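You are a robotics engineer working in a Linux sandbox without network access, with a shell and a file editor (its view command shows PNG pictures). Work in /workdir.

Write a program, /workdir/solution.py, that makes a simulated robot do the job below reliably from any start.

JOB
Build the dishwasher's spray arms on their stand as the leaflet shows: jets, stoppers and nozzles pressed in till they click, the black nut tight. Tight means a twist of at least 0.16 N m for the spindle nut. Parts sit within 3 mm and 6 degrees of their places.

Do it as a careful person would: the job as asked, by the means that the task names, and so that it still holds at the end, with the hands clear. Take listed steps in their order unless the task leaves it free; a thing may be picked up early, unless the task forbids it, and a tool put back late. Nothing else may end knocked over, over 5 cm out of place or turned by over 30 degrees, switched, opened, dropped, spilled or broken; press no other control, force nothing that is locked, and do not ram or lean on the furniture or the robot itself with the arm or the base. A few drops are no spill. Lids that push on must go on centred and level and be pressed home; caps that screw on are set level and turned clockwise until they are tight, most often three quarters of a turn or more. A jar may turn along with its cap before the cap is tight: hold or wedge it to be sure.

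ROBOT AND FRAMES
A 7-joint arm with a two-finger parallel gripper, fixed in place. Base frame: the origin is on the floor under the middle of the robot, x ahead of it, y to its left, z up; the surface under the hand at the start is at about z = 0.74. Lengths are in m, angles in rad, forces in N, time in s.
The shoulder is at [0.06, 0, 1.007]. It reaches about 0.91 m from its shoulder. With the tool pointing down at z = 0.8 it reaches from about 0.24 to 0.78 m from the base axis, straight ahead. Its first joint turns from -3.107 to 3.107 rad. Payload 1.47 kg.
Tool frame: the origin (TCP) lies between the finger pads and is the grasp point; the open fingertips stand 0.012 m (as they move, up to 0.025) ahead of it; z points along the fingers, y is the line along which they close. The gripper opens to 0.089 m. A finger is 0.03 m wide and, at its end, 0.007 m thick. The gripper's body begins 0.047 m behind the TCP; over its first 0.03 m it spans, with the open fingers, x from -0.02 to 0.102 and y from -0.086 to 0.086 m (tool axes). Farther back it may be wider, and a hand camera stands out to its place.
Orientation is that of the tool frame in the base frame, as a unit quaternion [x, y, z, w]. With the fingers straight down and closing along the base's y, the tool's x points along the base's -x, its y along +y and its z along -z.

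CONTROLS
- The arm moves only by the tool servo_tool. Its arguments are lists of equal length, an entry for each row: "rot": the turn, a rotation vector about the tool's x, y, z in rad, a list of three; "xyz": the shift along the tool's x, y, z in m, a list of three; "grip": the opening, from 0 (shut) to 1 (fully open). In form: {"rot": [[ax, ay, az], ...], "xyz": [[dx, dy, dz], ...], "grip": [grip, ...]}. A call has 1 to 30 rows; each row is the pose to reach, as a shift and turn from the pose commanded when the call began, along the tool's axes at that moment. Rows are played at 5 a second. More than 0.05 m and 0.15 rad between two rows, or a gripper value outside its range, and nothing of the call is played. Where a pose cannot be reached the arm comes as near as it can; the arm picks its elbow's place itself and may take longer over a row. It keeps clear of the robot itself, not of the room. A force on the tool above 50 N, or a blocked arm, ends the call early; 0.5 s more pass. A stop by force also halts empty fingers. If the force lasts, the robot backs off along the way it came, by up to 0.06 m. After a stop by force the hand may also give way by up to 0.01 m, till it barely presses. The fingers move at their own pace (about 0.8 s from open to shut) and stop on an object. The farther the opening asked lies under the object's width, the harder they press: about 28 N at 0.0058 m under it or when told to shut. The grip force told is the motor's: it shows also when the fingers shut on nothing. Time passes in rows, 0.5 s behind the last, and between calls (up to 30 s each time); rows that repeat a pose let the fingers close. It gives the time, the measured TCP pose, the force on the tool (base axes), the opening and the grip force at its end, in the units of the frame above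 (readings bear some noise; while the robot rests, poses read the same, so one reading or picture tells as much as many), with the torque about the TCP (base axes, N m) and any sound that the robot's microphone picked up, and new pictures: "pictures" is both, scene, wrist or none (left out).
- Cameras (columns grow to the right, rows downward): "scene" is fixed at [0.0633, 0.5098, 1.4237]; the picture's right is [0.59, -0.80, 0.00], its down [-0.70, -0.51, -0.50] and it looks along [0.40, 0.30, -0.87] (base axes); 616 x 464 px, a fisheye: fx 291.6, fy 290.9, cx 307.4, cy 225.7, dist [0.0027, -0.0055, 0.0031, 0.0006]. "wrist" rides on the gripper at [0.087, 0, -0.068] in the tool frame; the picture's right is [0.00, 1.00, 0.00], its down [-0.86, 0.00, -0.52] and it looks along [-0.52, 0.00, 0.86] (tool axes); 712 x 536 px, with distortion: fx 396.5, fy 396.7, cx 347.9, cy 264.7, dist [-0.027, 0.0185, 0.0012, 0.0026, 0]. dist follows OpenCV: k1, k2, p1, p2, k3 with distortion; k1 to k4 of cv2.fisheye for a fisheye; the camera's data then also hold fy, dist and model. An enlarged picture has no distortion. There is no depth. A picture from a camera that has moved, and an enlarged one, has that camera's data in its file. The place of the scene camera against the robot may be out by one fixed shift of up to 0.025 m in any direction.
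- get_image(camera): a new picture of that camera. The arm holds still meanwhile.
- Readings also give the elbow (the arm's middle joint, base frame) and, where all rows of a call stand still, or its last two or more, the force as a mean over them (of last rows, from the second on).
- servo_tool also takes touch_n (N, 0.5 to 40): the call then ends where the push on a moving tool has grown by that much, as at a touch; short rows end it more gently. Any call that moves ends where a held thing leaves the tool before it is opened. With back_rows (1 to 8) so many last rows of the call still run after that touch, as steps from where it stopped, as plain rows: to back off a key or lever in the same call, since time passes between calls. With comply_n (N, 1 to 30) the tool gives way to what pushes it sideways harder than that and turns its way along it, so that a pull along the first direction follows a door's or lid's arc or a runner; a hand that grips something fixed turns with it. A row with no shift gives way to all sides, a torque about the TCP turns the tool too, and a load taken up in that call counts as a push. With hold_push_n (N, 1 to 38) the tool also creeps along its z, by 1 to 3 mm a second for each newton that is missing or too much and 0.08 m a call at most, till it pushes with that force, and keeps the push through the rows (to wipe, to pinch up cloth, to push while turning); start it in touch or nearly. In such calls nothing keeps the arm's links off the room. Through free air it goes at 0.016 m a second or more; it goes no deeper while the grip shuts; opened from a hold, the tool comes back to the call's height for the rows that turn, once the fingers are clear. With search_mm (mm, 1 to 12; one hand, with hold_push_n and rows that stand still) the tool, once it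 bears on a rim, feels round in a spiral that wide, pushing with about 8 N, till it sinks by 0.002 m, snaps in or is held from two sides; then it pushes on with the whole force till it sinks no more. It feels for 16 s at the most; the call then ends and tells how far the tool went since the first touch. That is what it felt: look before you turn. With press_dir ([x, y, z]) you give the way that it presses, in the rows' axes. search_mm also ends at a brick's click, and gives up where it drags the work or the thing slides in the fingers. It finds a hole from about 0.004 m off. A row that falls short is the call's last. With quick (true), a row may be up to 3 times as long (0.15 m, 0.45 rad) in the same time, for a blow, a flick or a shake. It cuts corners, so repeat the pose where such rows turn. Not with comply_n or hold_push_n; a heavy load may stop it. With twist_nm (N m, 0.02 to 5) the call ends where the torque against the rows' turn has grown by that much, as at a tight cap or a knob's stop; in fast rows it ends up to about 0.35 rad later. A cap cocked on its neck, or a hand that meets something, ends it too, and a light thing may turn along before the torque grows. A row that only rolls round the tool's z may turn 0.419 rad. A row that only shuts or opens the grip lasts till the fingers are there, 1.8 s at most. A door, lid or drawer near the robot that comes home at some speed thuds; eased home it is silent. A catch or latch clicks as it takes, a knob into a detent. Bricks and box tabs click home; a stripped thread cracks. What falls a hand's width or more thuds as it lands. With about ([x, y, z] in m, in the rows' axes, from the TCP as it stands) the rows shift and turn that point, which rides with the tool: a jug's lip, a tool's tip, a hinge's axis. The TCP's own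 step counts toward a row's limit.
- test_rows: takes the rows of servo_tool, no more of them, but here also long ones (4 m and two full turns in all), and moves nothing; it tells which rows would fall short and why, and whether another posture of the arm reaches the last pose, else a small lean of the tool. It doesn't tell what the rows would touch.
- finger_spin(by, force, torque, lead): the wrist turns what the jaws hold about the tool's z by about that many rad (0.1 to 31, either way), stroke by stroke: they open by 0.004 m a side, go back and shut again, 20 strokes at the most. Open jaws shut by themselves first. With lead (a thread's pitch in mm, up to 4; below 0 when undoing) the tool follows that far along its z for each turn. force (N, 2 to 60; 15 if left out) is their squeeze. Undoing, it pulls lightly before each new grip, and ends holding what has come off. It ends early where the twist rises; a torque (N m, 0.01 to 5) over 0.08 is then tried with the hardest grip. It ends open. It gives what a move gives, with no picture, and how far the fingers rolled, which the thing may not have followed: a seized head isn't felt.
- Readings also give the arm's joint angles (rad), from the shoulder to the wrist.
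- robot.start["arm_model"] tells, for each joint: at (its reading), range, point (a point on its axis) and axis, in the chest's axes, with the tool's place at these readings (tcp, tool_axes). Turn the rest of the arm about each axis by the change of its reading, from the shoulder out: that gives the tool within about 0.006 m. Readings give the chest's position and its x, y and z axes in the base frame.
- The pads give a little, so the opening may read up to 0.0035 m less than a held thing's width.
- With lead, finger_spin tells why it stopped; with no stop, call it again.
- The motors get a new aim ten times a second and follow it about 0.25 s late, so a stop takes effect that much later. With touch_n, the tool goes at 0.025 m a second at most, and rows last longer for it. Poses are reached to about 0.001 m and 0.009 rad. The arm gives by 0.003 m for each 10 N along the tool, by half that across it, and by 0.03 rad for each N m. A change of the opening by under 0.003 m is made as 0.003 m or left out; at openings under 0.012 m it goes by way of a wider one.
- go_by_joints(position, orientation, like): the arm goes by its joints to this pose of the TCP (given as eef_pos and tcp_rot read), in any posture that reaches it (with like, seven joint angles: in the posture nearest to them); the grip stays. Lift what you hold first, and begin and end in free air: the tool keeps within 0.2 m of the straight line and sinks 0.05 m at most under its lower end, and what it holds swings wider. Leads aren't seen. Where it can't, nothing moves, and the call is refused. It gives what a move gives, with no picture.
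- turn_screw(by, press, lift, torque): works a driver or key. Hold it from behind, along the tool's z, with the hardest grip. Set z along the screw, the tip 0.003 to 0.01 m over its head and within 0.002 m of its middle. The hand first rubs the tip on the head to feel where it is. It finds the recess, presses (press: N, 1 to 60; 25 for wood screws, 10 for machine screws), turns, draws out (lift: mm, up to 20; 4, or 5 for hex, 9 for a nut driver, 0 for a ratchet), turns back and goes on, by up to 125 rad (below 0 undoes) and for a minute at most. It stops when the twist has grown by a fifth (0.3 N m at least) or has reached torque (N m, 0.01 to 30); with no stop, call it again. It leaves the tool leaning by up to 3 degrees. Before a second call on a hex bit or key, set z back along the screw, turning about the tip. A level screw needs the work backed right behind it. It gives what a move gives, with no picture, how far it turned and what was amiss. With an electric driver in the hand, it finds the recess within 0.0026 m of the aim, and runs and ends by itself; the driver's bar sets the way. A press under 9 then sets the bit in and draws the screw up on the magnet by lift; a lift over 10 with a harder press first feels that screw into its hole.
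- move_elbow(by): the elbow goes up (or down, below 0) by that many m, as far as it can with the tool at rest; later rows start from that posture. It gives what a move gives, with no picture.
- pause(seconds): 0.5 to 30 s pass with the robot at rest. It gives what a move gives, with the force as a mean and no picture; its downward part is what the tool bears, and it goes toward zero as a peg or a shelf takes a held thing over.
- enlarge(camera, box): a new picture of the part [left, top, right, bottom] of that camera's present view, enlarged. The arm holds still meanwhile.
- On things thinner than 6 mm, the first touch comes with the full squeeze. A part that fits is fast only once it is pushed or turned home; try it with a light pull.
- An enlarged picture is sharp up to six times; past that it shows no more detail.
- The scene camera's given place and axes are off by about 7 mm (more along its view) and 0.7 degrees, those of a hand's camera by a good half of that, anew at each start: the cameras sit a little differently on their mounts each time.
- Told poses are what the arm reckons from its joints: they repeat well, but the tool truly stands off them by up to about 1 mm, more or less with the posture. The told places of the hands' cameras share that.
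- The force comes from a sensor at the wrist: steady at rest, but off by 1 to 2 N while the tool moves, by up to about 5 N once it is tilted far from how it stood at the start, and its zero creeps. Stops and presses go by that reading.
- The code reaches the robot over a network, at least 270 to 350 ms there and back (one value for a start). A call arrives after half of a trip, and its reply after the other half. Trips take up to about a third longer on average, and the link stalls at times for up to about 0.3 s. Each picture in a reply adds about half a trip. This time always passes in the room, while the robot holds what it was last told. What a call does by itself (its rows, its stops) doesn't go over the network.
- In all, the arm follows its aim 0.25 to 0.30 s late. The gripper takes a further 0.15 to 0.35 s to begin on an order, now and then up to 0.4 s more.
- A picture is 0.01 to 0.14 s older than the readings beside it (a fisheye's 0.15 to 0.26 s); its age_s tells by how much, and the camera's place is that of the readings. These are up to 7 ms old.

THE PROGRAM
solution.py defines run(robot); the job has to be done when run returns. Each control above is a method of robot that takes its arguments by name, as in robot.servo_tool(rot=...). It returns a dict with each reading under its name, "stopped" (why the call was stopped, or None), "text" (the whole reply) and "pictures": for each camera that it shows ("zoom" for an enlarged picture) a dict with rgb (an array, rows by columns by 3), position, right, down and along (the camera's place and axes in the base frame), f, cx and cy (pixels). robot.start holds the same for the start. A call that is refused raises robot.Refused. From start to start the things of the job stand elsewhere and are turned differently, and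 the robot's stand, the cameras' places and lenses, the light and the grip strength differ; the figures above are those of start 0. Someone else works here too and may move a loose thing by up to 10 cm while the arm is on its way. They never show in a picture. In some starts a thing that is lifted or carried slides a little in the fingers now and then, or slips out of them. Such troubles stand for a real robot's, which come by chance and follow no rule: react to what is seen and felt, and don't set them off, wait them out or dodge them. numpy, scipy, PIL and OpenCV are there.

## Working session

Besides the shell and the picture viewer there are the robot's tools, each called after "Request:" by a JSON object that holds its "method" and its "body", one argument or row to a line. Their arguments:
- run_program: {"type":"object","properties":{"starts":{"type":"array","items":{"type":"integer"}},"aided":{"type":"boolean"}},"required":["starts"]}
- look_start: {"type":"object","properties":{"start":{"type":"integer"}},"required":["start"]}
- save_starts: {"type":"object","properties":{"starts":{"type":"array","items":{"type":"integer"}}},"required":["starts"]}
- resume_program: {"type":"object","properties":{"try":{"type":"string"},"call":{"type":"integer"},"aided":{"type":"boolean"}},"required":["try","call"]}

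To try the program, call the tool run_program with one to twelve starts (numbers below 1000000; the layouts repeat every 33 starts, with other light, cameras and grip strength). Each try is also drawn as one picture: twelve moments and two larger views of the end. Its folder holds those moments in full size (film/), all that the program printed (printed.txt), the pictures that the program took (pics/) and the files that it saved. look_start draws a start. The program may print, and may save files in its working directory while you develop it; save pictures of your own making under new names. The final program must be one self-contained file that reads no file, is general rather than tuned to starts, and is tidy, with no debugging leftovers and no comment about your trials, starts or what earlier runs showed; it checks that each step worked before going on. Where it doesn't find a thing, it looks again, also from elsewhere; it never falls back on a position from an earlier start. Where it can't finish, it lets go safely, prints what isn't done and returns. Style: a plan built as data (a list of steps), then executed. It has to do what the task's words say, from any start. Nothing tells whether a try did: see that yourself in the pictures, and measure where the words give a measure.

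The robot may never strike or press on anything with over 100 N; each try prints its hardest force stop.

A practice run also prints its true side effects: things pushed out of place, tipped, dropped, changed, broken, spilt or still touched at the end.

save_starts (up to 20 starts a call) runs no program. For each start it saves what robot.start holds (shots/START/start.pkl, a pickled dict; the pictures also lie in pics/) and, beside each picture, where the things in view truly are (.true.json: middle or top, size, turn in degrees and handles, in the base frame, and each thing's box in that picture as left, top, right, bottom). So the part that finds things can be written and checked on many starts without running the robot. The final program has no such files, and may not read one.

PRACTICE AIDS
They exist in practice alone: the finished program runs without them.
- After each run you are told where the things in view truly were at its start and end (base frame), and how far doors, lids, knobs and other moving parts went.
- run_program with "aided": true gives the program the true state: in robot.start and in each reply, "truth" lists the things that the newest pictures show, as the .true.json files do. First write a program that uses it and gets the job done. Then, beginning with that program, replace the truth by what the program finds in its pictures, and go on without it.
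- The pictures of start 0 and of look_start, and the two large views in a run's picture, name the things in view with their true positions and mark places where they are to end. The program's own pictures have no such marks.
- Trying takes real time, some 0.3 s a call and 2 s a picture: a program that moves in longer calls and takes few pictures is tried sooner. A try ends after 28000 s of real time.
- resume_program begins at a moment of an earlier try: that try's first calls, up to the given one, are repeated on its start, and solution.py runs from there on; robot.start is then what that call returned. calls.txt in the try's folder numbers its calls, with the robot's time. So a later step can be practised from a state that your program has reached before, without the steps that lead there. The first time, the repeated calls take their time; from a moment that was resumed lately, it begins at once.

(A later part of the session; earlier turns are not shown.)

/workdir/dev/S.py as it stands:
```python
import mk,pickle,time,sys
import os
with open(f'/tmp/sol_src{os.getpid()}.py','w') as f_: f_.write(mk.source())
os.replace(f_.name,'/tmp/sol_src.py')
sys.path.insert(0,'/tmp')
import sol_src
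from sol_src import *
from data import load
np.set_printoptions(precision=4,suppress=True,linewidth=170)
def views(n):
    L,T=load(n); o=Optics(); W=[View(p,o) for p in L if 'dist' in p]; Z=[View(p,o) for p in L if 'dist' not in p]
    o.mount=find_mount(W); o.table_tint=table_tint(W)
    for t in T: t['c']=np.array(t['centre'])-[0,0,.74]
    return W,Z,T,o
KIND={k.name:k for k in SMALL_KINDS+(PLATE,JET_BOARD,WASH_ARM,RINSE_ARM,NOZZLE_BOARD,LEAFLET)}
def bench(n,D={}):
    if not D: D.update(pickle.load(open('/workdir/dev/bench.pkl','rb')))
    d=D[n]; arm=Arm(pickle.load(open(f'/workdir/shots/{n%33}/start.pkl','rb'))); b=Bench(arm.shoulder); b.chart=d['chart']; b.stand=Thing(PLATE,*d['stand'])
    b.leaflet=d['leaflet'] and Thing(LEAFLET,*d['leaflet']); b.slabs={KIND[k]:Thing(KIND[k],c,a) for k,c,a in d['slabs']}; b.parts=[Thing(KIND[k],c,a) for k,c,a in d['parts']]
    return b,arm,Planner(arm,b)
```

```bash
cd /workdir; sed -n 300,600p src/h_job.py
```

```text
            if hand.place[2] < goal + 0.0015:
                break
            touched = hand.place[2]
            hand.shift(-0.002 * UP, rest=2)
            aside = hand.push * [1, 1, 0]
            if np.linalg.norm(aside) < 1.5 and hand.place[2] > touched - 0.001:
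                break
            hand.shift(GIVE * hand.push)
        return hand.place[2] - goal

    def over_spindle(self, kind, seat):
        """Takes a part and holds it upright just over the spindle.  Returns the height to lower it to."""
        hand, bench = self.hand, self.bench
        held = self.take(kind)
        reach = self.travel(self.planner.spindle_poses(kind, held.foot, seat), "the spindle")
        self.check_held()
        axes = reach.axes @ turn([0, held.upright_lean, 0])
        foot = axes @ held.foot
        hand.move(at_height(bench.stand.centre, SPINDLE_TOP + 0.006) - foot, axes)
        hand.tare()
        return max(seat, self.planner.lowest_over_spindle(kind) + foot[2])

    def stack(self, index):
        """Puts a part of the stack over the spindle and lowers it to its seat."""
        hand, bench, (kind, seat) = self.hand, self.bench, STACK[index]
        if bench.stacked == index:
            height = self.over_spindle(kind, seat + (NUT_TRAVEL if kind is NUT else 0.0))
            if self.lower(height) > 0.0025:
                hand.move(at_height(hand.aim, hand.aim[2] + SPINDLE_TOP + 0.02 - height), step=0.01)
                raise Mishap(f"the {kind.name} doesn't go down the spindle")
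            hand.move(at_height(hand.aim, hand.place[2]))
            bench.stacked += 1
            hand.open_to(hand.opening + 0.012)
            hand.move(at_height(hand.aim, SPINDLE_TOP + 0.06), step=0.015)
        if index == 0:
            self.check_seated(kind, seat)

    def check_seated(self, kind, seat):
        """Looks whether a part that the fingers couldn't follow has slid down to its seat."""
        top = at_height(self.bench.stand.centre, seat + kind.length)
        for twist in (None, 1.0, -1.0, 0.0):
            if twist is not None:
                self.travel(self.planner.viewpoints(top + 0.05 * self.bench.stand.axis, 0.25, [twist]), "the spindle")
            rim = find_rim(self.hand.zoom(top, 0.03), top, kind.face, 0.002)
            if rim is not None and apart(rim, top) < 0.0025:
                return
        raise Mishap(f"the {kind.name} isn't on its seat")

    def feel_nut(self):
        """How far the nut stands over its seat, felt with the shut fingers."""
        hand, top = self.hand, at_height(self.bench.stand.centre, NUT_SEAT + NUT.length)
        reach = self.travel(self.planner.from_above(top, self.planner.headings(top)), "the nut")
        hand.move(reach.place + 0.02 * UP, opening=0.0, step=0.01)
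        if not hand.move(reach.place - 0.003 * UP, step=0.004, touch_n=3):
            raise Mishap("the nut isn't on the spindle")
        rise = hand.place[2] - reach.place[2]
        hand.move(reach.place + 0.02 * UP, reach.axes)
        return rise

    def tighten_nut(self):
        hand, rise = self.hand, self.feel_nut()
        hand.open_to(2 * NUT.radius + 0.012)
        hand.move(at_height(hand.aim, NUT_SEAT + rise + 0.005 + fingertip(2 * NUT.radius)), step=0.01)
        for _ in range(1 + int(rise / 0.0033)):
            if hand.spin(by=14, force=15, torque=0.25, lead=1.5):
                break
        hand.move(opening=0.0, rest=2)
        free = hand.torque[2]
        for _ in range(25):
            hand.move(axes=hand.aim_axes @ turn([0, 0, 0.012]), rest=2)
            tight = hand.torque[2] - free > NUT_TORQUE + 0.08
            if tight:
                break
        hand.open_to(0.05)
        hand.shift(HOVER * UP, step=0.015)
        if not tight or self.feel_nut() > 0.0025:
            raise Mishap("the nut isn't tight on its seat")

    def square_rinse_arm(self, tolerance):
        """Turns the rinse arm till it lies crosswise."""
        hand, bench = self.hand, self.bench
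        for _ in range(7):
            arm = self.see_rinse_arm()
            axis = arm.axis
            off = wrap(2 * (bearing(bench.stand.across) - bearing(axis))) / 2
            if abs(off) < tolerance:
                return
            ends = [at_height(arm.centre + side * np.mean(RINSE_ARM.holes) * axis, RINSE_SEAT + 0.004)
                    for side in (-1, 1)]
            reach = self.travel((reach for end in ends for reach in self.planner.from_above(
                end, [bearing(axis), bearing(-axis)], 0.04)), "the rinse arm")
            hand.open_to(0.04)
            hand.move(reach.place, step=0.015)
            hand.open_to(RINSE_ARM.width + 0.0015)
            for angle in np.linspace(0, np.clip(off, -0.45, 0.45), 4)[1:]:
                swing = turn(angle * UP)
                hand.move(arm.centre + swing @ (reach.place - arm.centre), swing @ reach.axes, step=0.003)
            bench.rinse_axis = swing @ axis
            hand.open_to(0.04)
            hand.shift(HOVER * UP, step=0.015)
        raise Mishap("the rinse arm doesn't stay crosswise")

    def aim_peg(self, reach, arm_kind, distance):
        """Brings the held peg over its hole.  Returns the hole's place."""
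        hand, held = self.hand, self.hand.held
        hole = self.bench.hole(arm_kind, distance)
        hole = find_rim(hand.zoom(hole, 0.03), hole, arm_kind.mouth, 0.012 if arm_kind.tipping else 0.004)
        if hole is not None:
            hand.move(hole + 0.015 * UP - reach.axes @ held.foot, reach.axes)
            view = hand.zoom(hole + 0.018 * UP, 0.022)
            hole = find_rim(view, hole, arm_kind.mouth, 0.003)
            self.check_held(view)
        if hole is None:
            raise Mishap("the hole isn't to be seen")
        if -held.foot[0] - PAD_HALF_WIDTH < held.part.kind.stem_length - 0.002:
            raise Mishap(f"the {held.part.kind.name} has slid too far into the fingers")
        return hole

    def bear_down(self, force):
        for _ in range(6):
            if self.hand.push[2] > force:
                return
            self.hand.shift(-0.001 * UP, rest=2)

    def press(self, floor, force, sway=0.0):
        """Pushes down till there is a click, easing whatever binds.  Returns whether there was one."""
        hand, clicks = self.hand, self.hand.clicks
        while hand.clicks <= clicks:
            if hand.push[2] > force or hand.place[2] < floor:
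                return False
            hand.shift(GIVE / 2 * hand.push * [1, 1, 0] - 0.002 * UP, rest=2, sway=sway)
        return True

    def insert_peg(self, hole, upright, arm_kind):
        """Leads the held peg into the hole and presses it.  Returns whether it clicked.

        An arm that tips would swing away from a touch on the hole's edge, so there the peg is set
        down beside the hole, leaning as the arm will, and is slid in.
        """
        hand, outward = self.hand, level(bearing(hole - self.bench.stand.centre))
        sink = arm_kind.tipping * apart(hole, self.bench.stand.centre)
        axes = turn(arm_kind.tipping * np.cross(UP, outward)) @ upright
        mouth = hole - axes @ hand.held.foot - sink * UP
        hand.move(mouth - 0.006 * outward * bool(sink) + (sink + 0.004) * UP, axes)
        hand.tare()
        if sink:
            hand.move(at_height(hand.aim, mouth[2] - 0.001), step=0.003, rest=2)
            self.bear_down(2.5)
            hand.shift(0.01 * outward - 0.001 * UP, step=0.0015, rest=1)
            hand.move(at_height(mouth, hand.aim[2] - 0.001), step=0.002, rest=2)
        else:
            hand.move(mouth - 0.005 * UP, step=0.003, rest=2)
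        floor, sway = mouth[2] - hand.held.part.kind.stem_length - 0.002 - sink / 2, 0.0007 * bool(sink)
        return self.press(floor, 11, sway) or (
            hand.place[2] < mouth[2] - 0.002 - sink / 5 and self.press(floor, 19, sway))

    def peg_depth(self, hole, arm_kind):
        """Eases the push and measures how deep the held peg is in the hole."""
        hand = self.hand
        for _ in range(5):
            if hand.push[2] > 5:
                hand.shift(GIVE * (hand.push - 3 * UP), rest=2)
        self.check_held()
        sink = arm_kind.tipping * apart(hole, self.bench.stand.centre)
        return hole[2] - sink - (hand.place + hand.axes @ hand.held.foot)[2]

    def set_peg(self, peg, arm_kind, distance):
        """Takes a peg and puts it into its hole, as far as the grip on it allows."""
        hand, bench = self.hand, self.bench
        held = self.take(peg)
        reach = self.travel(self.planner.peg_poses(arm_kind, distance, held.foot, held.upright_lean, peg), "the hole")
        standoff = hand.aim
        for _ in range(3):
            hole = self.aim_peg(reach, arm_kind, distance)
            upright = tool_axes(bearing(reach.axes[:, 2]), held.upright_lean)
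            clicks = hand.clicks
            depth = peg.stem_length if self.insert_peg(hole, upright, arm_kind) else self.peg_depth(hole, arm_kind)
            if depth > 0.004:
                break
            hand.move(at_height(hand.aim, reach.place[2] + 0.025), step=0.002)
            hand.move(standoff, reach.axes)
        else:
            raise Mishap(f"the {peg.name} doesn't go into its hole")
        bench.pegs[arm_kind, distance] = False
        hand.move(hole - (depth + 0.0015) * UP - upright @ held.foot, upright, step=0.002, rest=2)
        hand.shift(GIVE / 2 * hand.push)
        hand.open_to(2 * peg.radius + 0.006)
        hand.shift(0.03 * UP, step=0.01)
        hand.move(standoff + 0.02 * UP)
        bench.pegs[arm_kind, distance] = hand.clicks > clicks

    def press_home(self, peg, arm_kind, distance):
        """Presses a peg that stands in its hole with the shut fingertips."""
        hand, bench = self.hand, self.bench
        top = bench.hole(arm_kind, distance) + (peg.length - peg.stem_length) * UP
        outward, sink = level(bearing(top - bench.stand.centre)), arm_kind.tipping * abs(distance)
        headings = bearing(outward) + np.pi / 2 * np.arange(4)
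        reach = self.travel(self.planner.from_above(top, headings), f"the {peg.name}")
        axes = turn(arm_kind.tipping * np.cross(UP, outward)) @ reach.axes
        place = top + 0.03 * arm_kind.tipping * outward - fingertip(0.0) * axes[:, 2]
        hand.move(place + 0.012 * UP, axes, opening=0.0, step=0.01)
        hand.tare()
        clicks = hand.clicks
        hand.move(place + (0.002 - sink) * UP, step=0.002, rest=2)
        self.press(place[2] - 1.5 * sink - 0.004, FIRM_PUSH)
        firm, rise = hand.push[2] > FIRM_PUSH, hand.place[2] + sink - place[2]
        hand.move(place + 0.005 * UP, step=0.002)
        hand.shift(HOVER * UP)
        if hand.clicks > clicks or (firm and rise < 0.002):
            bench.pegs[arm_kind, distance] = True
        else:
            if not firm:
                del bench.pegs[arm_kind, distance]
            raise Mishap(f"the {peg.name} doesn't click in")

    def fit_peg(self, peg, arm_kind, distance):
        for stage, due in ((self.set_peg, None), (self.press_home, False)):
            if self.bench.pegs.get((arm_kind, distance)) is due:
                if arm_kind is RINSE_ARM:
                    self.square_rinse_arm(0.1)
                stage(peg, arm_kind, distance)


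# ---------------------------------------------------------------------------------------------
# The plan
# ---------------------------------------------------------------------------------------------


@dataclass(frozen=True)
class Step:
    name: str
    action: object
    arguments: tuple = ()


def make_plan():
    def stacking(*indices):
        return [Step(f"put the {STACK[index][0].name} on the spindle", Builder.stack, (index,))
                for index in indices]

    def pegs(peg, arm, distances):
        return [Step(f"press a {peg.name} into the {arm.name} at {side * distance:+.3f} m",
                     Builder.fit_peg, (peg, arm, side * distance))
                for distance in distances for side in (-1, 1)]

    clearing = Step("clear the stand", Builder.clear_stand)
    return [Step("find the stand and the parts", Builder.find_stand),
            clearing, *stacking(0),
            clearing, *stacking(1),
            *pegs(JET, WASH_ARM, WASH_ARM.holes[:-1]),
            *pegs(STOPPER, WASH_ARM, WASH_ARM.holes[-1:]),
            *stacking(2),
            clearing, *stacking(3, 4, 5),
            Step("tighten the nut", Builder.tighten_nut),
            *pegs(NOZZLE, RINSE_ARM, RINSE_ARM.holes),
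            Step("leave the rinse arm crosswise", Builder.square_rinse_arm, (0.035,))]


def attempt(builder, step, tries=5):
    """Does a step, trying again after a mishap.  Returns whether it is done."""
    for count in range(tries + 1):
        try:
            if count:
                builder.recover()
            if count < tries:
                step.action(builder, *step.arguments)
                return True
        except (Mishap, builder.hand.robot.Refused) as mishap:
            print(f"{step.name}: {mishap}")
    return False


def run(robot):
    builder, plan = Builder(robot), make_plan()
    for index, step in enumerate(plan):
        if not attempt(builder, step):
            print("Not done:", "; ".join(left.name for left in plan[index:]))
            attempt(builder, Step("let go", Builder.let_go), tries=1)
            return
    print("The spray arms are built.")
```

```bash
cd /workdir; cat src/d_bench.py; cat src/a_base.py
```

```text
# ---------------------------------------------------------------------------------------------
# What is known of the bench
# ---------------------------------------------------------------------------------------------

LEAFLET_SLOPE = 2.2
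STACK = ((RING, BOSS_TOP), (WASH_ARM, WASH_SEAT), (SPACER, SPACER_SEAT), (RINSE_ARM, RINSE_SEAT),
         (RING, RING_SEAT), (NUT, NUT_SEAT))
STACKED_BEFORE = {JET: 2, STOPPER: 2, SPACER: 2, RING: 4, NUT: 5, NOZZLE: 6}


def block(centre, top, radius=0.0, axis=(1.0, 0.0), half_length=0.0, half_width=0.0, floor=0.0):
    """An upright obstacle: a rectangle grown by `radius`, from `floor` up to `top`."""
    return (centre[0], centre[1], axis[0], axis[1], half_length, half_width, radius, top, floor)


def blocks_of(thing):
    kind = thing.kind
    if isinstance(kind, Slab):
        floor, top = thing.centre[2] - kind.height / 2, thing.centre[2] + kind.height / 2
        return [block(thing.centre, top, 0.0, thing.axis, kind.length / 2, kind.width / 2, floor),
                block(thing.centre, top, kind.hub, floor=floor)]
    if not thing.lying:
        return [block(thing.centre, thing.centre[2] + kind.length / 2, kind.radius)]
    head = thing.centre + thing.axis * kind.stem_length / 2
    return [block(head, head[2] + kind.radius, 0.0, thing.axis,
                  (kind.length - kind.stem_length) / 2, kind.radius),
            block(thing.centre, head[2] + kind.stem, 0.0, thing.axis, kind.length / 2, kind.stem)]


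def block_shape(row, margin=0.002):
    """The corners of a block."""
    x, y, c, s, half_length, half_width, radius, top, floor = row
    rim = grid([-half_length, half_length], [-half_width, half_width], [floor, top])
    rim = rim @ np.array([[c, s, 0], [-s, c, 0], UP]) + [x, y, 0]
    return (rim[:, None] + (radius + margin) * circle(UP, 8)).reshape(-1, 3)


class Obstacles:
    """Blocks on the table, and the table itself."""

    def __init__(self, blocks):
        self.rows = np.array(blocks, float).reshape(-1, 9)
        self.extent = np.hypot(self.rows[:, 4], self.rows[:, 5]) + self.rows[:, 6]

    def distances(self, points, chosen=slice(None)):
        x, y, c, s, half_length, half_width, radius = self.rows[chosen, :7].T
        dx, dy = points[:, :1] - x, points[:, 1:2] - y
        return np.hypot(np.maximum(np.abs(dx * c + dy * s) - half_length, 0),
                        np.maximum(np.abs(dy * c - dx * s) - half_width, 0)) - radius

    def depth(self, points, margin):
        """How far the points would have to rise to be clear of all that is within the margin."""
        lowest, middle = points[:, 2].min(), points.mean(0)
        reach = np.hypot(*(points - middle)[:, :2].T).max() + margin
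        near = np.hypot(*(self.rows[:, :2] - middle[:2]).T) < reach + self.extent
        near &= self.rows[:, 7] > lowest - margin - 0.03
        if not near.any():
            return -lowest
        tops = np.where(self.distances(points, near) < margin, self.rows[near, 7], 0.0)
        return np.max(tops.max(1) - points[:, 2])

    def clears(self, points, margin):
        return self.depth(points, margin) < -margin


class Bench:
    """The stand with what is built on it, and the things that lie about."""

    def __init__(self, shoulder):
        self.shoulder = shoulder
        self.chart = self.stand = self.leaflet = self.rinse_axis = None
        self.slabs, self.parts, self.clutter = {}, [], []
        self.stacked = 0            # how many entries of STACK are on the spindle
        self.pegs = {}              # for (arm, distance along it): whether the peg in that hole has clicked

    def loose(self, kind):
        return [thing for thing in [*self.slabs.values(), *self.parts] if thing.kind is kind]

    def add(self, thing):
        if isinstance(thing.kind, Slab):
            self.slabs[thing.kind] = thing
        else:
            self.parts.append(thing)

    def remove(self, thing):
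        self.slabs.pop(thing.kind, None)
        self.parts = [part for part in self.parts if part is not thing]

    def arm_on_stand(self, kind):
        if kind is WASH_ARM:
            return Thing(kind, at_height(self.stand.centre, WASH_SEAT + kind.height / 2), self.stand.axis)
        axis = self.stand.across if self.rinse_axis is None else self.rinse_axis
        return Thing(kind, at_height(self.stand.centre, RINSE_SEAT + kind.height / 2), axis)

    def hole(self, kind, distance):
        arm = self.arm_on_stand(kind)
        return arm.centre + distance * arm.axis + kind.height / 2 * UP

    def stand_blocks(self):
        """The spindle and the cradles."""
        stand = self.stand
        return [block(stand.centre, BOSS_TOP, 0.025), block(stand.centre, SPINDLE_TOP, 0.006),
                *(block(stand.centre + side * 0.15 * stand.axis, 0.052, 0.0, stand.axis, 0.009, 0.026)
                  for side in (-1, 1))]

    def built_blocks(self, stacked=None):
        """What is built, or what will be once `stacked` parts are on the spindle, with their pegs."""
        blocks = []
        for kind, seat in STACK[:self.stacked if stacked is None else stacked]:
            if isinstance(kind, Round):
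                blocks.append(block(self.stand.centre, seat + kind.length, kind.radius, floor=seat))
                continue
            blocks += blocks_of(self.arm_on_stand(kind))
            peg = JET if kind is WASH_ARM else NOZZLE
            for distance in (side * d for d in kind.holes for side in (-1, 1)):
                if stacked is not None or (kind, distance) in self.pegs:
                    hole = self.hole(kind, distance)
                    blocks.append(block(hole, hole[2] + peg.length - peg.stem_length, peg.radius, floor=hole[2]))
        return blocks

    def leaflet_blocks(self):
        if self.leaflet is None:
            return []
        back = self.leaflet.across
        foot = self.leaflet.centre - back * LEAFLET.width / 2
        return [block(foot + back * (depth + 0.22) / 2, min(LEAFLET.height, (depth + 0.012) * LEAFLET_SLOPE),
                      0.0, self.leaflet.axis, LEAFLET.length / 2 + 0.005, (0.22 - depth) / 2)
                for depth in span(0.0, 0.12, 0.012)]

    def obstacles(self, without=(), stacked=None):
        blocks = self.leaflet_blocks() + self.clutter
        if self.stand is not None:
            blocks += blocks_of(self.stand) + self.stand_blocks() + self.built_blocks(stacked)
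        for thing in [*self.slabs.values(), *self.parts]:
            if thing not in without:
                blocks += blocks_of(thing)
        return Obstacles(blocks)

    def support(self, place):
        """The height of what a small part would lie on there."""
        return max([0.0] + [s.kind.height for s in [self.stand, *self.slabs.values()] if covers(s, place, 0.003)])

    def on_table(self, place, margin=0.0):
        ring = place + margin * circle(UP, 8)
        return bool(np.all(self.chart.patch.read(self.chart.table.astype(np.float32), ring) > 0.5))

    def leaflet_shape(self):
        if self.leaflet is None:
            return []
        side, depth = grid(span(-0.22, 0.22, 0.04), span(0.0, 0.2, 0.02)).T
        height = np.minimum(depth * LEAFLET_SLOPE, LEAFLET.height)
        foot = at_height(self.leaflet.centre - self.leaflet.across * LEAFLET.width / 2, 0.0)
        local = np.r_[np.c_[side, depth, height], np.c_[side, depth, 0 * height]]
        return [foot + local @ np.array([self.leaflet.axis, self.leaflet.across, UP])]

    def lookalikes(self, kind):
        """Shapes of the things that may hide this kind of part or be taken for it."""
        blocks = self.stand_blocks() + self.built_blocks()
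        if kind.colour in HUES:
            return self.leaflet_shape() + [np.maximum(block_shape(row, 0.003), [-9, -9, 0.024]) for row in blocks]
        for slab in [self.stand, *self.slabs.values()]:
            if slab.kind.hub or (slab.kind is PLATE) == (kind is NUT):
                blocks += blocks_of(slab)
        return self.leaflet_shape() + [block_shape(row) for row in blocks]

    def read_survey(self, views):
        """Finds all that is on the table anew."""
        self.chart = chart = Chart(views, self.stand.centre, 0.8, [block_shape(row) for row in self.built_blocks()])
        chart.erase(corners(self.stand, 0.002))
        self.slabs, self.parts, self.leaflet, self.clutter = {}, [], None, []
        for kind in (JET_BOARD, WASH_ARM, RINSE_ARM, NOZZLE_BOARD, LEAFLET):
            if kind not in dict(STACK[:self.stacked]):
                slab, score = chart.locate(kind)
                if score > (0.45 if kind is LEAFLET else 0.6):
                    self.slabs[kind] = slab
                    chart.erase(corners(slab, 0.002))
        self.leaflet = self.slabs.pop(LEAFLET, None)
        for view in views:
            self.note_parts(view, 0.45)
        self.clutter = self.unknown_blocks(views)

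    def unknown_blocks(self, views):
        """Whatever else stands on the table counts as tall."""
        chart = Chart(views, self.stand.centre, 0.8, self.lookalikes(JET))
        rest = ((chart.signs > 0) & ~chart.bare).astype(np.uint8)
        for row in self.obstacles().rows:
            chart.patch.fill(rest, block_shape(row, 0.015), 0)
        rest = cv2.morphologyEx(rest, cv2.MORPH_OPEN, disc(6))
        blocks = []
        for outline in cv2.findContours(rest, cv2.RETR_EXTERNAL, cv2.CHAIN_APPROX_SIMPLE)[0]:
            (i, j), size, angle = cv2.minAreaRect(outline)
            centre = chart.patch.centre[:2] + (np.array([i, j]) - chart.patch.half) * chart.patch.cell
            blocks.append(block(centre, 0.2, 0.01, level(np.radians(angle)),
                                *np.multiply(size, chart.patch.cell / 2)))
        return blocks

    def note_parts(self, view, half):
        """Brings the list of small parts up to date with a wide view."""
        overlay = Overlay(view, at_height(view.place, 0.01), half, 0.0015)
        table = self.chart.patch.read(self.chart.table, overlay.points.reshape(-1, 3))
        table = table.reshape(overlay.points.shape[:2])
        seen = []
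        for kind in SMALL_KINDS:
            hidden = self.lookalikes(kind)

            def identify(near):
                for known in self.parts:
                    if (known.kind is kind and known not in seen and apart(known.centre, near) < 0.011
                            and known.seen_from < 0.9 * np.linalg.norm(view.place - near)):
                        return known
                part, score = fit_part(view, kind, near, self.support(near), hidden)
                alone = not any(apart(part.centre, p.centre) < 0.011 for p in seen)
                return part if score > 0.62 and alone and self.on_table(part.centre) else None

            for part in spot_parts(overlay, kind, hidden, table, identify):
                seen.append(part)
        self.parts = seen + [p for p in self.parts if apart(p.centre, view.place) > 0.06
                             and not any(apart(p.centre, s.centre) < 0.014 for s in seen)]

    def slab_moved(self, view):
        chart = Chart([view], view.place, 0.3)
        return any(chart.shows_gone(slab) for slab in self.slabs.values())
"""Builds the dishwasher's spray arms on their stand, in the order of the leaflet.

The job is a list of steps (see `make_plan`).  Each step finds its part with the hand's camera,
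fits it and checks the result; a step that goes wrong is tried again from a fresh look.
Lengths are in metres.  Places are in the base frame, but with heights counted from the table.
"""
from dataclasses import dataclass, field, replace
from functools import lru_cache
from itertools import groupby, islice, product

import cv2
import numpy as np
from scipy.ndimage import map_coordinates
from scipy.optimize import least_squares, minimize
from scipy.spatial.transform import Rotation

# ---------------------------------------------------------------------------------------------
# The parts and their places
# ---------------------------------------------------------------------------------------------


@dataclass(frozen=True)
class Round:
    """A turned part.  Pegs have a stem under the head; the others go over the spindle."""
    name: str
    colour: str
    radius: float
    length: float
    face: float                 # radius of the top face
    stem: float = 0.0           # radius of the stem
    stem_length: float = 0.0
    bore: float = 0.0
    grip_lean: float = 0.0      # how far the fingers lean off square to the part's axis


@dataclass(frozen=True)
class Slab:
    """A flat thing with a rectangular outline."""
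    name: str
    length: float
    width: float
    height: float
    hub: float = 0.0
    mouth: float = 0.0          # radius of the holes' chamfers
    holes: tuple = ()           # distances from the middle
    face: float = 0.00665       # radius of the bore's rim
    tipping: float = 0.0        # how far an arm tips on the spindle under a light push


JET = Round("jet", "blue", 0.0085, 0.024, 0.0066, 0.0045, 0.008, grip_lean=0.14)
STOPPER = replace(JET, name="stopper", colour="red")
NOZZLE = Round("nozzle", "brass", 0.007, 0.023, 0.00508, 0.0035, 0.009, grip_lean=0.055)
RING = Round("bearing ring", "white", 0.016, 0.009, 0.01555, bore=0.0065)
SPACER = Round("spacer", "orange", 0.013, 0.026, 0.0125, bore=0.0065)
NUT = Round("spindle nut", "black", 0.0165, 0.019, 0.0141)
SMALL_KINDS = (JET, STOPPER, NOZZLE, SPACER, RING, NUT)

PLATE = Slab("stand", 0.38, 0.07, 0.008)
WASH_ARM = Slab("wash arm", 0.37, 0.036, 0.018, 0.024, 0.00655, (0.05, 0.09, 0.13, 0.17))
RINSE_ARM = Slab("rinse arm", 0.28, 0.02, 0.016, 0.017, 0.00505, (0.062, 0.122), tipping=0.07)
JET_BOARD = Slab("jet board", 0.194, 0.094, 0.014)
NOZZLE_BOARD = Slab("nozzle board", 0.094, 0.094, 0.014)
LEAFLET = Slab("leaflet", 0.42, 0.08, 0.27)

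TABLE_HEIGHT = 0.74
BOSS_RADIUS, BOSS_TOP = 0.021, 0.030
SPINDLE_TOP = 0.122
WASH_SEAT, SPACER_SEAT, RINSE_SEAT, RING_SEAT, NUT_SEAT = 0.039, 0.057, 0.083, 0.099, 0.108
NUT_TRAVEL, NUT_TORQUE = 0.0086, 0.16

FULL_OPENING = 0.089
PAD_HALF_WIDTH, PAD_CORNER = 0.015, 0.005

UP = np.array([0.0, 0.0, 1.0])


@dataclass(eq=False)
class Thing:
    """A part with its middle and its axis (a peg's points from the stem to the head)."""
    kind: object
    centre: np.ndarray
    axis: np.ndarray
    seen_from: float = 1.0

    @property
    def lying(self):
        return abs(self.axis[2]) < 0.7

    @property
    def across(self):
        return unit(np.cross(UP, self.axis))


class Mishap(Exception):
    """Something didn't go as meant; the step may be tried again."""


def thickness(kind):
    """A part's size along its bore or stem."""
    return kind.height if isinstance(kind, Slab) else kind.length


def top_rims(kind):
    """The radii of the circles that show on a part's top."""
    return (kind.face, kind.bore + 0.0015) if kind in (RING, SPACER) else (kind.face,)


def fingertip(opening):
    """How far the fingertips stand ahead of the TCP."""
    return np.interp(opening, [0, 0.014, 0.026, 0.036, 0.05, 0.089],
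                     [0.0248, 0.0256, 0.0256, 0.0251, 0.0235, 0.0129])


def unit(v):
    return np.asarray(v, float) / np.linalg.norm(v)


def turn(rotvec):
    return cv2.Rodrigues(np.asarray(rotvec, float))[0]


def rotvec(matrix):
    return Rotation.from_matrix(matrix).as_rotvec()


def level(angle):
    return np.array([np.cos(angle), np.sin(angle), 0.0])


def bearing(v):
    return np.arctan2(v[1], v[0])


def wrap(angle):
    return (angle + np.pi) % (2 * np.pi) - np.pi


def apart(a, b):
    """The level distance between two places."""
    return np.hypot(a[0] - b[0], a[1] - b[1])


def at_height(place, height):
    return np.array([place[0], place[1], height])


def tool_axes(heading, lean=0.0, roll=0.0):
    """Fingers down with the camera toward `heading`, swung that way by `lean` and aside by `roll`."""
    return turn(heading * UP) @ turn([roll, 0, 0]) @ turn([0, -lean, 0]) @ np.diag([1.0, -1.0, -1.0])


def circle(axis, count=24):
    """Unit vectors all round an axis."""
    u = unit(np.cross(axis, np.eye(3)[np.argmin(np.abs(axis))]))
    angles = np.arange(count)[:, None] * 2 * np.pi / count
    return np.cos(angles) * u + np.sin(angles) * np.cross(axis, u)


def grid(*axes):
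    return np.stack(np.meshgrid(*axes, indexing="ij"), -1).reshape(-1, len(axes))


def span(low, high, step):
    return np.linspace(low, high, int(np.ceil((high - low) / step - 1e-9)) + 1)
```

```bash
cd /workdir; cat src/c_find.py; cat dev/st.py; cat dev/rv.py; cat dev/t5.py
```

```text
# ---------------------------------------------------------------------------------------------
# Finding things on the table
# ---------------------------------------------------------------------------------------------


class Chart:
    """Several views laid together on the table: +1 where a thing is, -1 on the bare table."""

    def __init__(self, views, centre, half, hidden=(), cell=0.003):
        self.patch = Patch(at_height(centre, 0.01), half, cell)
        self.signs = self.patch.blank().astype(np.float32)
        self.bare = self.signs > 0
        nearest = np.full(self.signs.shape, np.inf)
        for view in views:
            overlay = Overlay(view, self.patch.centre, half, cell)
            solid, shown = not_table(overlay.tints), overlay.shown(hidden)
            slant = np.linalg.norm(self.patch.points - view.place, axis=2) / view.place[2]
            better = shown & (slant < nearest)
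            self.signs[better], nearest[better] = 2 * solid[better] - 1, slant[better]
            self.bare |= shown & (solid < 0.3)
        self.table = self.patch.blank()
        side = int(0.025 / cell)
        wide = cv2.erode(self.bare.astype(np.uint8), np.ones((side, side), np.uint8), borderValue=0)
        if wide.any():
            cv2.fillConvexPoly(self.table, cv2.convexHull(cv2.findNonZero(wide)), 1)
            self.table = cv2.dilate(self.table, np.ones((side, side), np.uint8))
        self.signs *= self.table

    @staticmethod
    def stencil(kind):
        """Points on a slab and round it, with weights that score 1 for a perfect match."""
        band, (x, y) = 0.012, (kind.length / 2, kind.width / 2)
        points = grid(span(-x - band, x + band, 0.002), span(-y - band, y + band, 0.001))
        inside = (np.abs(points) < [x, y]).all(1) | (np.hypot(*points.T) < kind.hub)
        around = ~inside & ((points[:, 1] < y) | (kind is not LEAFLET))
        return points, 0.5 * inside / inside.sum() - 0.5 * around / around.sum()

    def score(self, kind, x, y, angle):
        points, weights = self.stencil(kind)
        return weights @ self.patch.read(self.signs, points @ turn(angle * UP)[:2, :2].T + [x, y])

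    def locate(self, kind):
        """The best place for a slab on the chart, and its score."""
        points, weights = self.stencil(kind)
        cell, best = self.patch.cell, (-1.0,)
        half = int(np.hypot(*points.T).max() / cell) + 1
        padded = cv2.copyMakeBorder(self.signs, half, half, half, half, cv2.BORDER_CONSTANT)
        for angle in np.arange(0, 2 * np.pi if kind is LEAFLET else np.pi, 0.07):
            cells = np.round(points @ turn(angle * UP)[:2, :2].T / cell).astype(int) + half
            template = np.zeros((2 * half + 1, 2 * half + 1), np.float32)
            np.add.at(template, (cells[:, 1], cells[:, 0]), weights)
            _, score, _, (i, j) = cv2.minMaxLoc(cv2.matchTemplate(padded, template, cv2.TM_CCORR))
            if score > best[0]:
                best = (score, *self.patch.points[j, i, :2], angle)
        return self.refine(Thing(kind, at_height(best[1:3], kind.height / 2), level(best[3])))

    def refine(self, thing):
        x, score = climb(lambda x: self.score(thing.kind, *x),
                         [*thing.centre[:2], bearing(thing.axis)], [0.003, 0.003, 0.03])
        return Thing(thing.kind, at_height(x, thing.centre[2]), level(x[2])), score

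    def erase(self, shape):
        self.patch.fill(self.signs, shape, 0)

    def shows_gone(self, slab):
        """Whether much bare table shows where the slab should be."""
        points, weights = self.stencil(slab.kind)
        inside = points[weights > 0] @ np.array([slab.axis, slab.across]) + slab.centre
        return np.mean(self.patch.read(self.signs, inside) < -0.5) > 0.2


def climb(score, start, steps):
    """The local maximum of a score."""
    start, steps = np.array(start), np.array(steps)
    simplex = np.vstack([np.zeros(len(start)), np.eye(len(start))])
    best = minimize(lambda x: -score(start + x * steps), simplex[0], method="Nelder-Mead",
                    options={"initial_simplex": simplex, "xatol": 0.03, "fatol": 1.0})
    return start + best.x * steps, -best.fun


def disc(radius):
    size = 2 * int(round(radius)) + 1
    return cv2.getStructuringElement(cv2.MORPH_ELLIPSE, (size, size))


def corners(slab, margin=0.0, extra_height=0.0):
    x, y, z = np.array([slab.kind.length, slab.kind.width, slab.kind.height]) / 2
    local = grid([-x - margin, x + margin], [-y - margin, y + margin], [-z, z + extra_height])
    return slab.centre + local @ np.array([slab.axis, slab.across, UP])


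def covers(slab, point, margin=0.0):
    offset = point - slab.centre
    return (abs(offset @ slab.axis) < slab.kind.length / 2 + margin
            and abs(offset @ slab.across) < slab.kind.width / 2 + margin)


def shells(kind, centre, axis):
    """The convex pieces of a turned part, each as points on its rims."""
    spokes, foot = circle(axis, 16), centre - axis * kind.length / 2
    if kind.stem:
        pieces = [[(0.0, 0.65 * kind.stem), (0.002, kind.stem), (kind.stem_length, kind.stem)],
                  [(kind.stem_length, 0.96 * kind.radius), (kind.length - 0.004, 0.96 * kind.radius),
                   (kind.length, kind.face)]]
    else:
        chamfer = kind.radius - kind.face
        pieces = [[(0.0, kind.radius), (kind.length - chamfer, kind.radius), (kind.length, kind.face)]]
    return [np.concatenate([foot + h * axis + r * spokes for h, r in piece]) for piece in pieces]


def resting(kind, place, axis, support):
    """A part at rest on its support; a peg with its head up has its stem in a hole."""
    height = kind.length / 2 - kind.stem_length * (axis[2] > 0) if abs(axis[2]) > 0.7 else 0.96 * kind.radius
    return Thing(kind, at_height(place, support + height), axis)


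def resting_axes(kind, support):
    """The ways in which a part may rest; only the boards have holes for a peg's stem."""
    lying = [level(angle) for angle in np.arange(0, 2 * np.pi, np.pi / 12)]
    if kind.stem:
        return [UP if support == JET_BOARD.height else -UP] + lying
    return [UP] + lying * (kind is SPACER)


def share_shown(view, part, hidden):
    patch = Overlay(view, part.centre, 0.06, 0.001)
    points = np.concatenate(shells(part.kind, part.centre, part.axis))
    return patch.read(np.float32(patch.shown(hidden)), view.cast(points, part.centre[2])).mean()


def fit_part(view, kind, near, support, hidden, axes=None):
    """The pose of a small part about `near`, from its outline.  Returns it with a score up to 1."""
    cell = max(0.0003, 0.8 * view.pixel_size(near))
    patch = Overlay(view, at_height(near, support + 0.008), kind.length + kind.radius + 0.014, cell)
    shown = patch.shown(hidden)
    signs = (2 * likeness(patch.tints, kind.colour) - 1) * shown
    band = disc((0.0012 if kind.colour in HUES else 0.006) / cell)

    def weights(part):
        body, top = patch.blank(), part.centre + part.axis * kind.length / 2
        for shell in shells(kind, part.centre, part.axis):
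            patch.fill(body, view.cast(shell, patch.centre[2]), 1)
        around = cv2.dilate(body, band) - body
        if kind is NUT:         # its sides mirror the table
            body = patch.fill(patch.blank(), view.cast(top + 0.0155 * circle(UP), patch.centre[2]), 1)
        elif kind.bore and not part.lying:
            patch.fill(body, view.cast(top + kind.bore * circle(UP), patch.centre[2]), 0)
        return (body - np.float32(0.7) * around) / np.float32(body.sum() + 0.7 * around.sum() + 1)

    def match(part):
        weight = weights(part)
        return np.sum(weight * signs) / max(np.abs(weight[shown]).sum(), 0.7)

    trials, reach = [], int(0.008 / cell)
    for axis in axes or resting_axes(kind, support):
        template = weights(resting(kind, near, axis, support))[reach:-reach, reach:-reach]
        _, score, _, at = cv2.minMaxLoc(cv2.matchTemplate(signs, template, cv2.TM_CCORR))
        trials.append((score, near[:2] + (np.array(at) - reach) * cell, axis))
    fits = []
    for _, place, axis in trials[:1] + sorted(trials[1:], key=lambda trial: -trial[0])[:3]:
        def part(x):
            return resting(kind, x, turn(x[2] * UP) @ axis, support)

        x, score = climb(lambda x: match(part(x)), [*place, 0.0], [0.001, 0.001, 0.12])
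        fits.append((replace(part(x), seen_from=np.linalg.norm(view.place - near)), score))
    return max(fits, key=lambda fit: fit[1] + 0.06 * fit[0].axis[2])


def spot_parts(overlay, kind, hidden, table, identify):
    """The small parts of a kind in a wide view; `identify` turns a rough place into a part or None."""
    radius = kind.radius / overlay.cell

    def share(image, kernel):
        return cv2.filter2D(image, -1, np.float32(kernel) / kernel.sum())

    mask = likeness(overlay.tints, kind.colour) * overlay.shown(hidden)
    allowed = table & cv2.erode(np.uint8(overlay.shown()), disc(1.5 * radius))
    if kind.colour not in HUES:
        allowed &= share(mask, disc(2 * radius)) < 0.38
    for _ in range(12):
        _, most, _, (i, j) = cv2.minMaxLoc(share(mask, disc(0.9 * radius)) * allowed)
        if most < 0.45:
            return
        cv2.circle(allowed, (i, j), int(radius), 0, -1)
        part = identify(overlay.points[j, i])
        if part is not None:
            for shell in shells(kind, part.centre, part.axis):
                overlay.fill(mask, overlay.view.cast(shell, overlay.centre[2]), 0)
            yield part


def measure_stand(view, stand):
    """The stand's direction from the long edges of its plate."""
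    local = grid(span(-0.185, 0.185, 0.005), [-PLATE.width / 2, PLATE.width / 2], [PLATE.height / 2])

    def outline(x):
        axis = turn(x[1] * UP) @ stand.axis
        points = stand.centre + x[0] * stand.across + local @ np.array([axis, np.cross(UP, axis), UP])
        return points, np.tile(axis, (len(points), 1))

    x, _ = fit_outline([view], outline, [0.004, 0.03], (6, 3), 0.3)
    return Thing(PLATE, stand.centre + x[0] * stand.across, turn(x[1] * UP) @ stand.axis)


def find_rim(view, near, radius, reach, cell=0.0002):
    """A level circle at the height of `near` and within reach of it, or None."""
    steps = span(-reach, reach, 1.5 * cell)
    score, centre, _ = best_rim(view, near + grid(steps, steps, [0.0]), [UP], radius, cell)
    if score < 0.35:
        return None
    return fit_rim([view], centre, UP, radius, 0.002 * np.eye(3)[:2])[0]


def measure_rinse_arm(view, arm):
    """The direction of the rinse arm on the spindle, the one nearer to that known, or None."""
    along = np.r_[span(-0.135, -0.03, 0.004), span(0.03, 0.135, 0.004)]
    local = grid(along, [-RINSE_ARM.width / 2, RINSE_ARM.width / 2], [RINSE_ARM.height / 2])

    def outline(angle, shift=0.0):
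        axes = turn(angle * UP)
        return arm.centre + (local + [0, shift, 0]) @ axes.T, np.tile(axes[:, 0], (len(local), 1))

    edges, best = Edges(view, arm.centre, 0.0007), (0.4, None, None)
    shifts = span(-0.002, 0.002, 0.001)
    for angle in bearing(arm.axis) + span(-np.pi / 2, np.pi / 2, 0.008):
        scores = edges.scores(np.array([outline(angle, s)[0] for s in shifts]), outline(angle)[1])
        if scores.max() > best[0]:
            best = (scores.max(), angle, shifts[np.argmax(scores)])
    if best[1] is None:
        return None
    x, _ = fit_outline([view], lambda x: outline(best[1] + x[0], best[2] + x[1]), [0.01, 0.002], (3,))
    return level(best[1] + x[0])


def measure_held(view, centre, axis, radii):
    """The held part's top, looked for about its expected centre and axis, all in the tool's frame.

    Between the pads a part can only slide and turn in their plane.
    """
    tcp, axes = view.tool
    x, y, z = axes.T
    centre, axis = tcp + axes @ centre, axes @ axis
    best = (-1.0,)
    for reach, tilt, bar in ((0.0025, 0.09, 0.6), (0.009, 0.45, 0.4)):
        steps = span(-reach, reach, 0.0004)
        centres = centre + grid(steps, [-0.0003, 0.0003], steps) @ axes.T
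        best = best_rim(view, centres, [turn(a * y) @ axis for a in span(-tilt, tilt, 0.09)], radii)
        if best[0] > bar:
            break
    else:
        return None
    sides = [0.1 * y, 0.03 * np.cross(y, best[2])]
    middle, normal, share = fit_rim([view], best[1], best[2], radii, [0.002 * x, 0.001 * y, 0.002 * z], sides)
    return (axes.T @ (middle - tcp), axes.T @ normal) if share > 0.4 else None
from rv import *
import zlib
G=vars(sol_src); src=open('/workdir/dev/log.py').read()
exec(src[src.index('_KINDS='):src.index('class _R')])
def state(tag,call):
    S=pickle.load(open(glob.glob(f'/workdir/runs/{tag}')[0]+'/states.pkl','rb')); k=max(c for c in S if c<=call)
    name,arm,bench,optics,*_=_dec(S[k]); return bench,arm,Planner(arm,bench)
def gs(g): h=g.hold; return 'hd %.2f w %.0f sh %.0f lean %.2f roll %.2f easy %d op %.0f z %.1f'%(wrap(h.heading),1000*h.width,1000*h.shift,h.lean,h.roll,h.easy,1000*g.opening,1000*g.place[2])
from S import *
import glob
def run_views(tag):
    d=glob.glob(f'/workdir/runs/{tag}*')[0]
    V,mount,tint_=pickle.load(open(d+'/views.pkl','rb')); o=Optics(mount,tint_); out={}
    for n,p,op in V:
        p['rgb']=np.ascontiguousarray(cv2.imdecode(p['rgb'],1)[...,::-1]); out[n]=View(p,o,op)
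    return out
def sheet(ims,f='/tmp/m.png',w=440,cols=3):
    ims=[cv2.resize(np.ascontiguousarray(i[...,::-1]),(w,w*3//4),interpolation=cv2.INTER_AREA) for i in ims]
    while len(ims)%cols: ims.append(0*ims[0])
    cv2.imwrite(f,np.vstack([np.hstack(ims[i:i+cols]) for i in range(0,len(ims),cols)]))
if __name__=='__main__':
    V=run_views(sys.argv[1]); ns=[min(V,key=lambda k:abs(k-int(a))) for a in sys.argv[2:]]; print(ns)
    sheet([V[n].rgb for n in ns],w=440 if len(ns)>2 else 660,cols=min(3,len(ns)))
exec(open('lib0.py').read()); exec(open('kin.py').read())
st=pickle.load(open('../shots/0/start.pkl','rb')); a=Arm(st)
np.set_printoptions(precision=2)
for lean,z in ((75,0.825),(75,0.94),(60,0.825)):
  for r in (0.42,0.5,0.6):
    for d in (0,15,30,45,60,90):
        R=tool(np.radians(d),np.radians(lean)); p=np.array([.06+r,0,z]); sol=[]
        for seed in ([0,.5,0,2.6,0,-1,0],[0,.3,0,2.4,1.5,1.2,-2.5],[0,.3,0,2.4,-1,-1.2,0.5],[0,.3,0,2.4,2.6,1.2,-2.8]):
            q=a.ik(p,R,seed,margin=0.03)
            if q is not None and all(np.abs(q-s).max()>.2 for s in sol): sol.append(q)
        print(lean,z,r,d,*sol)
```

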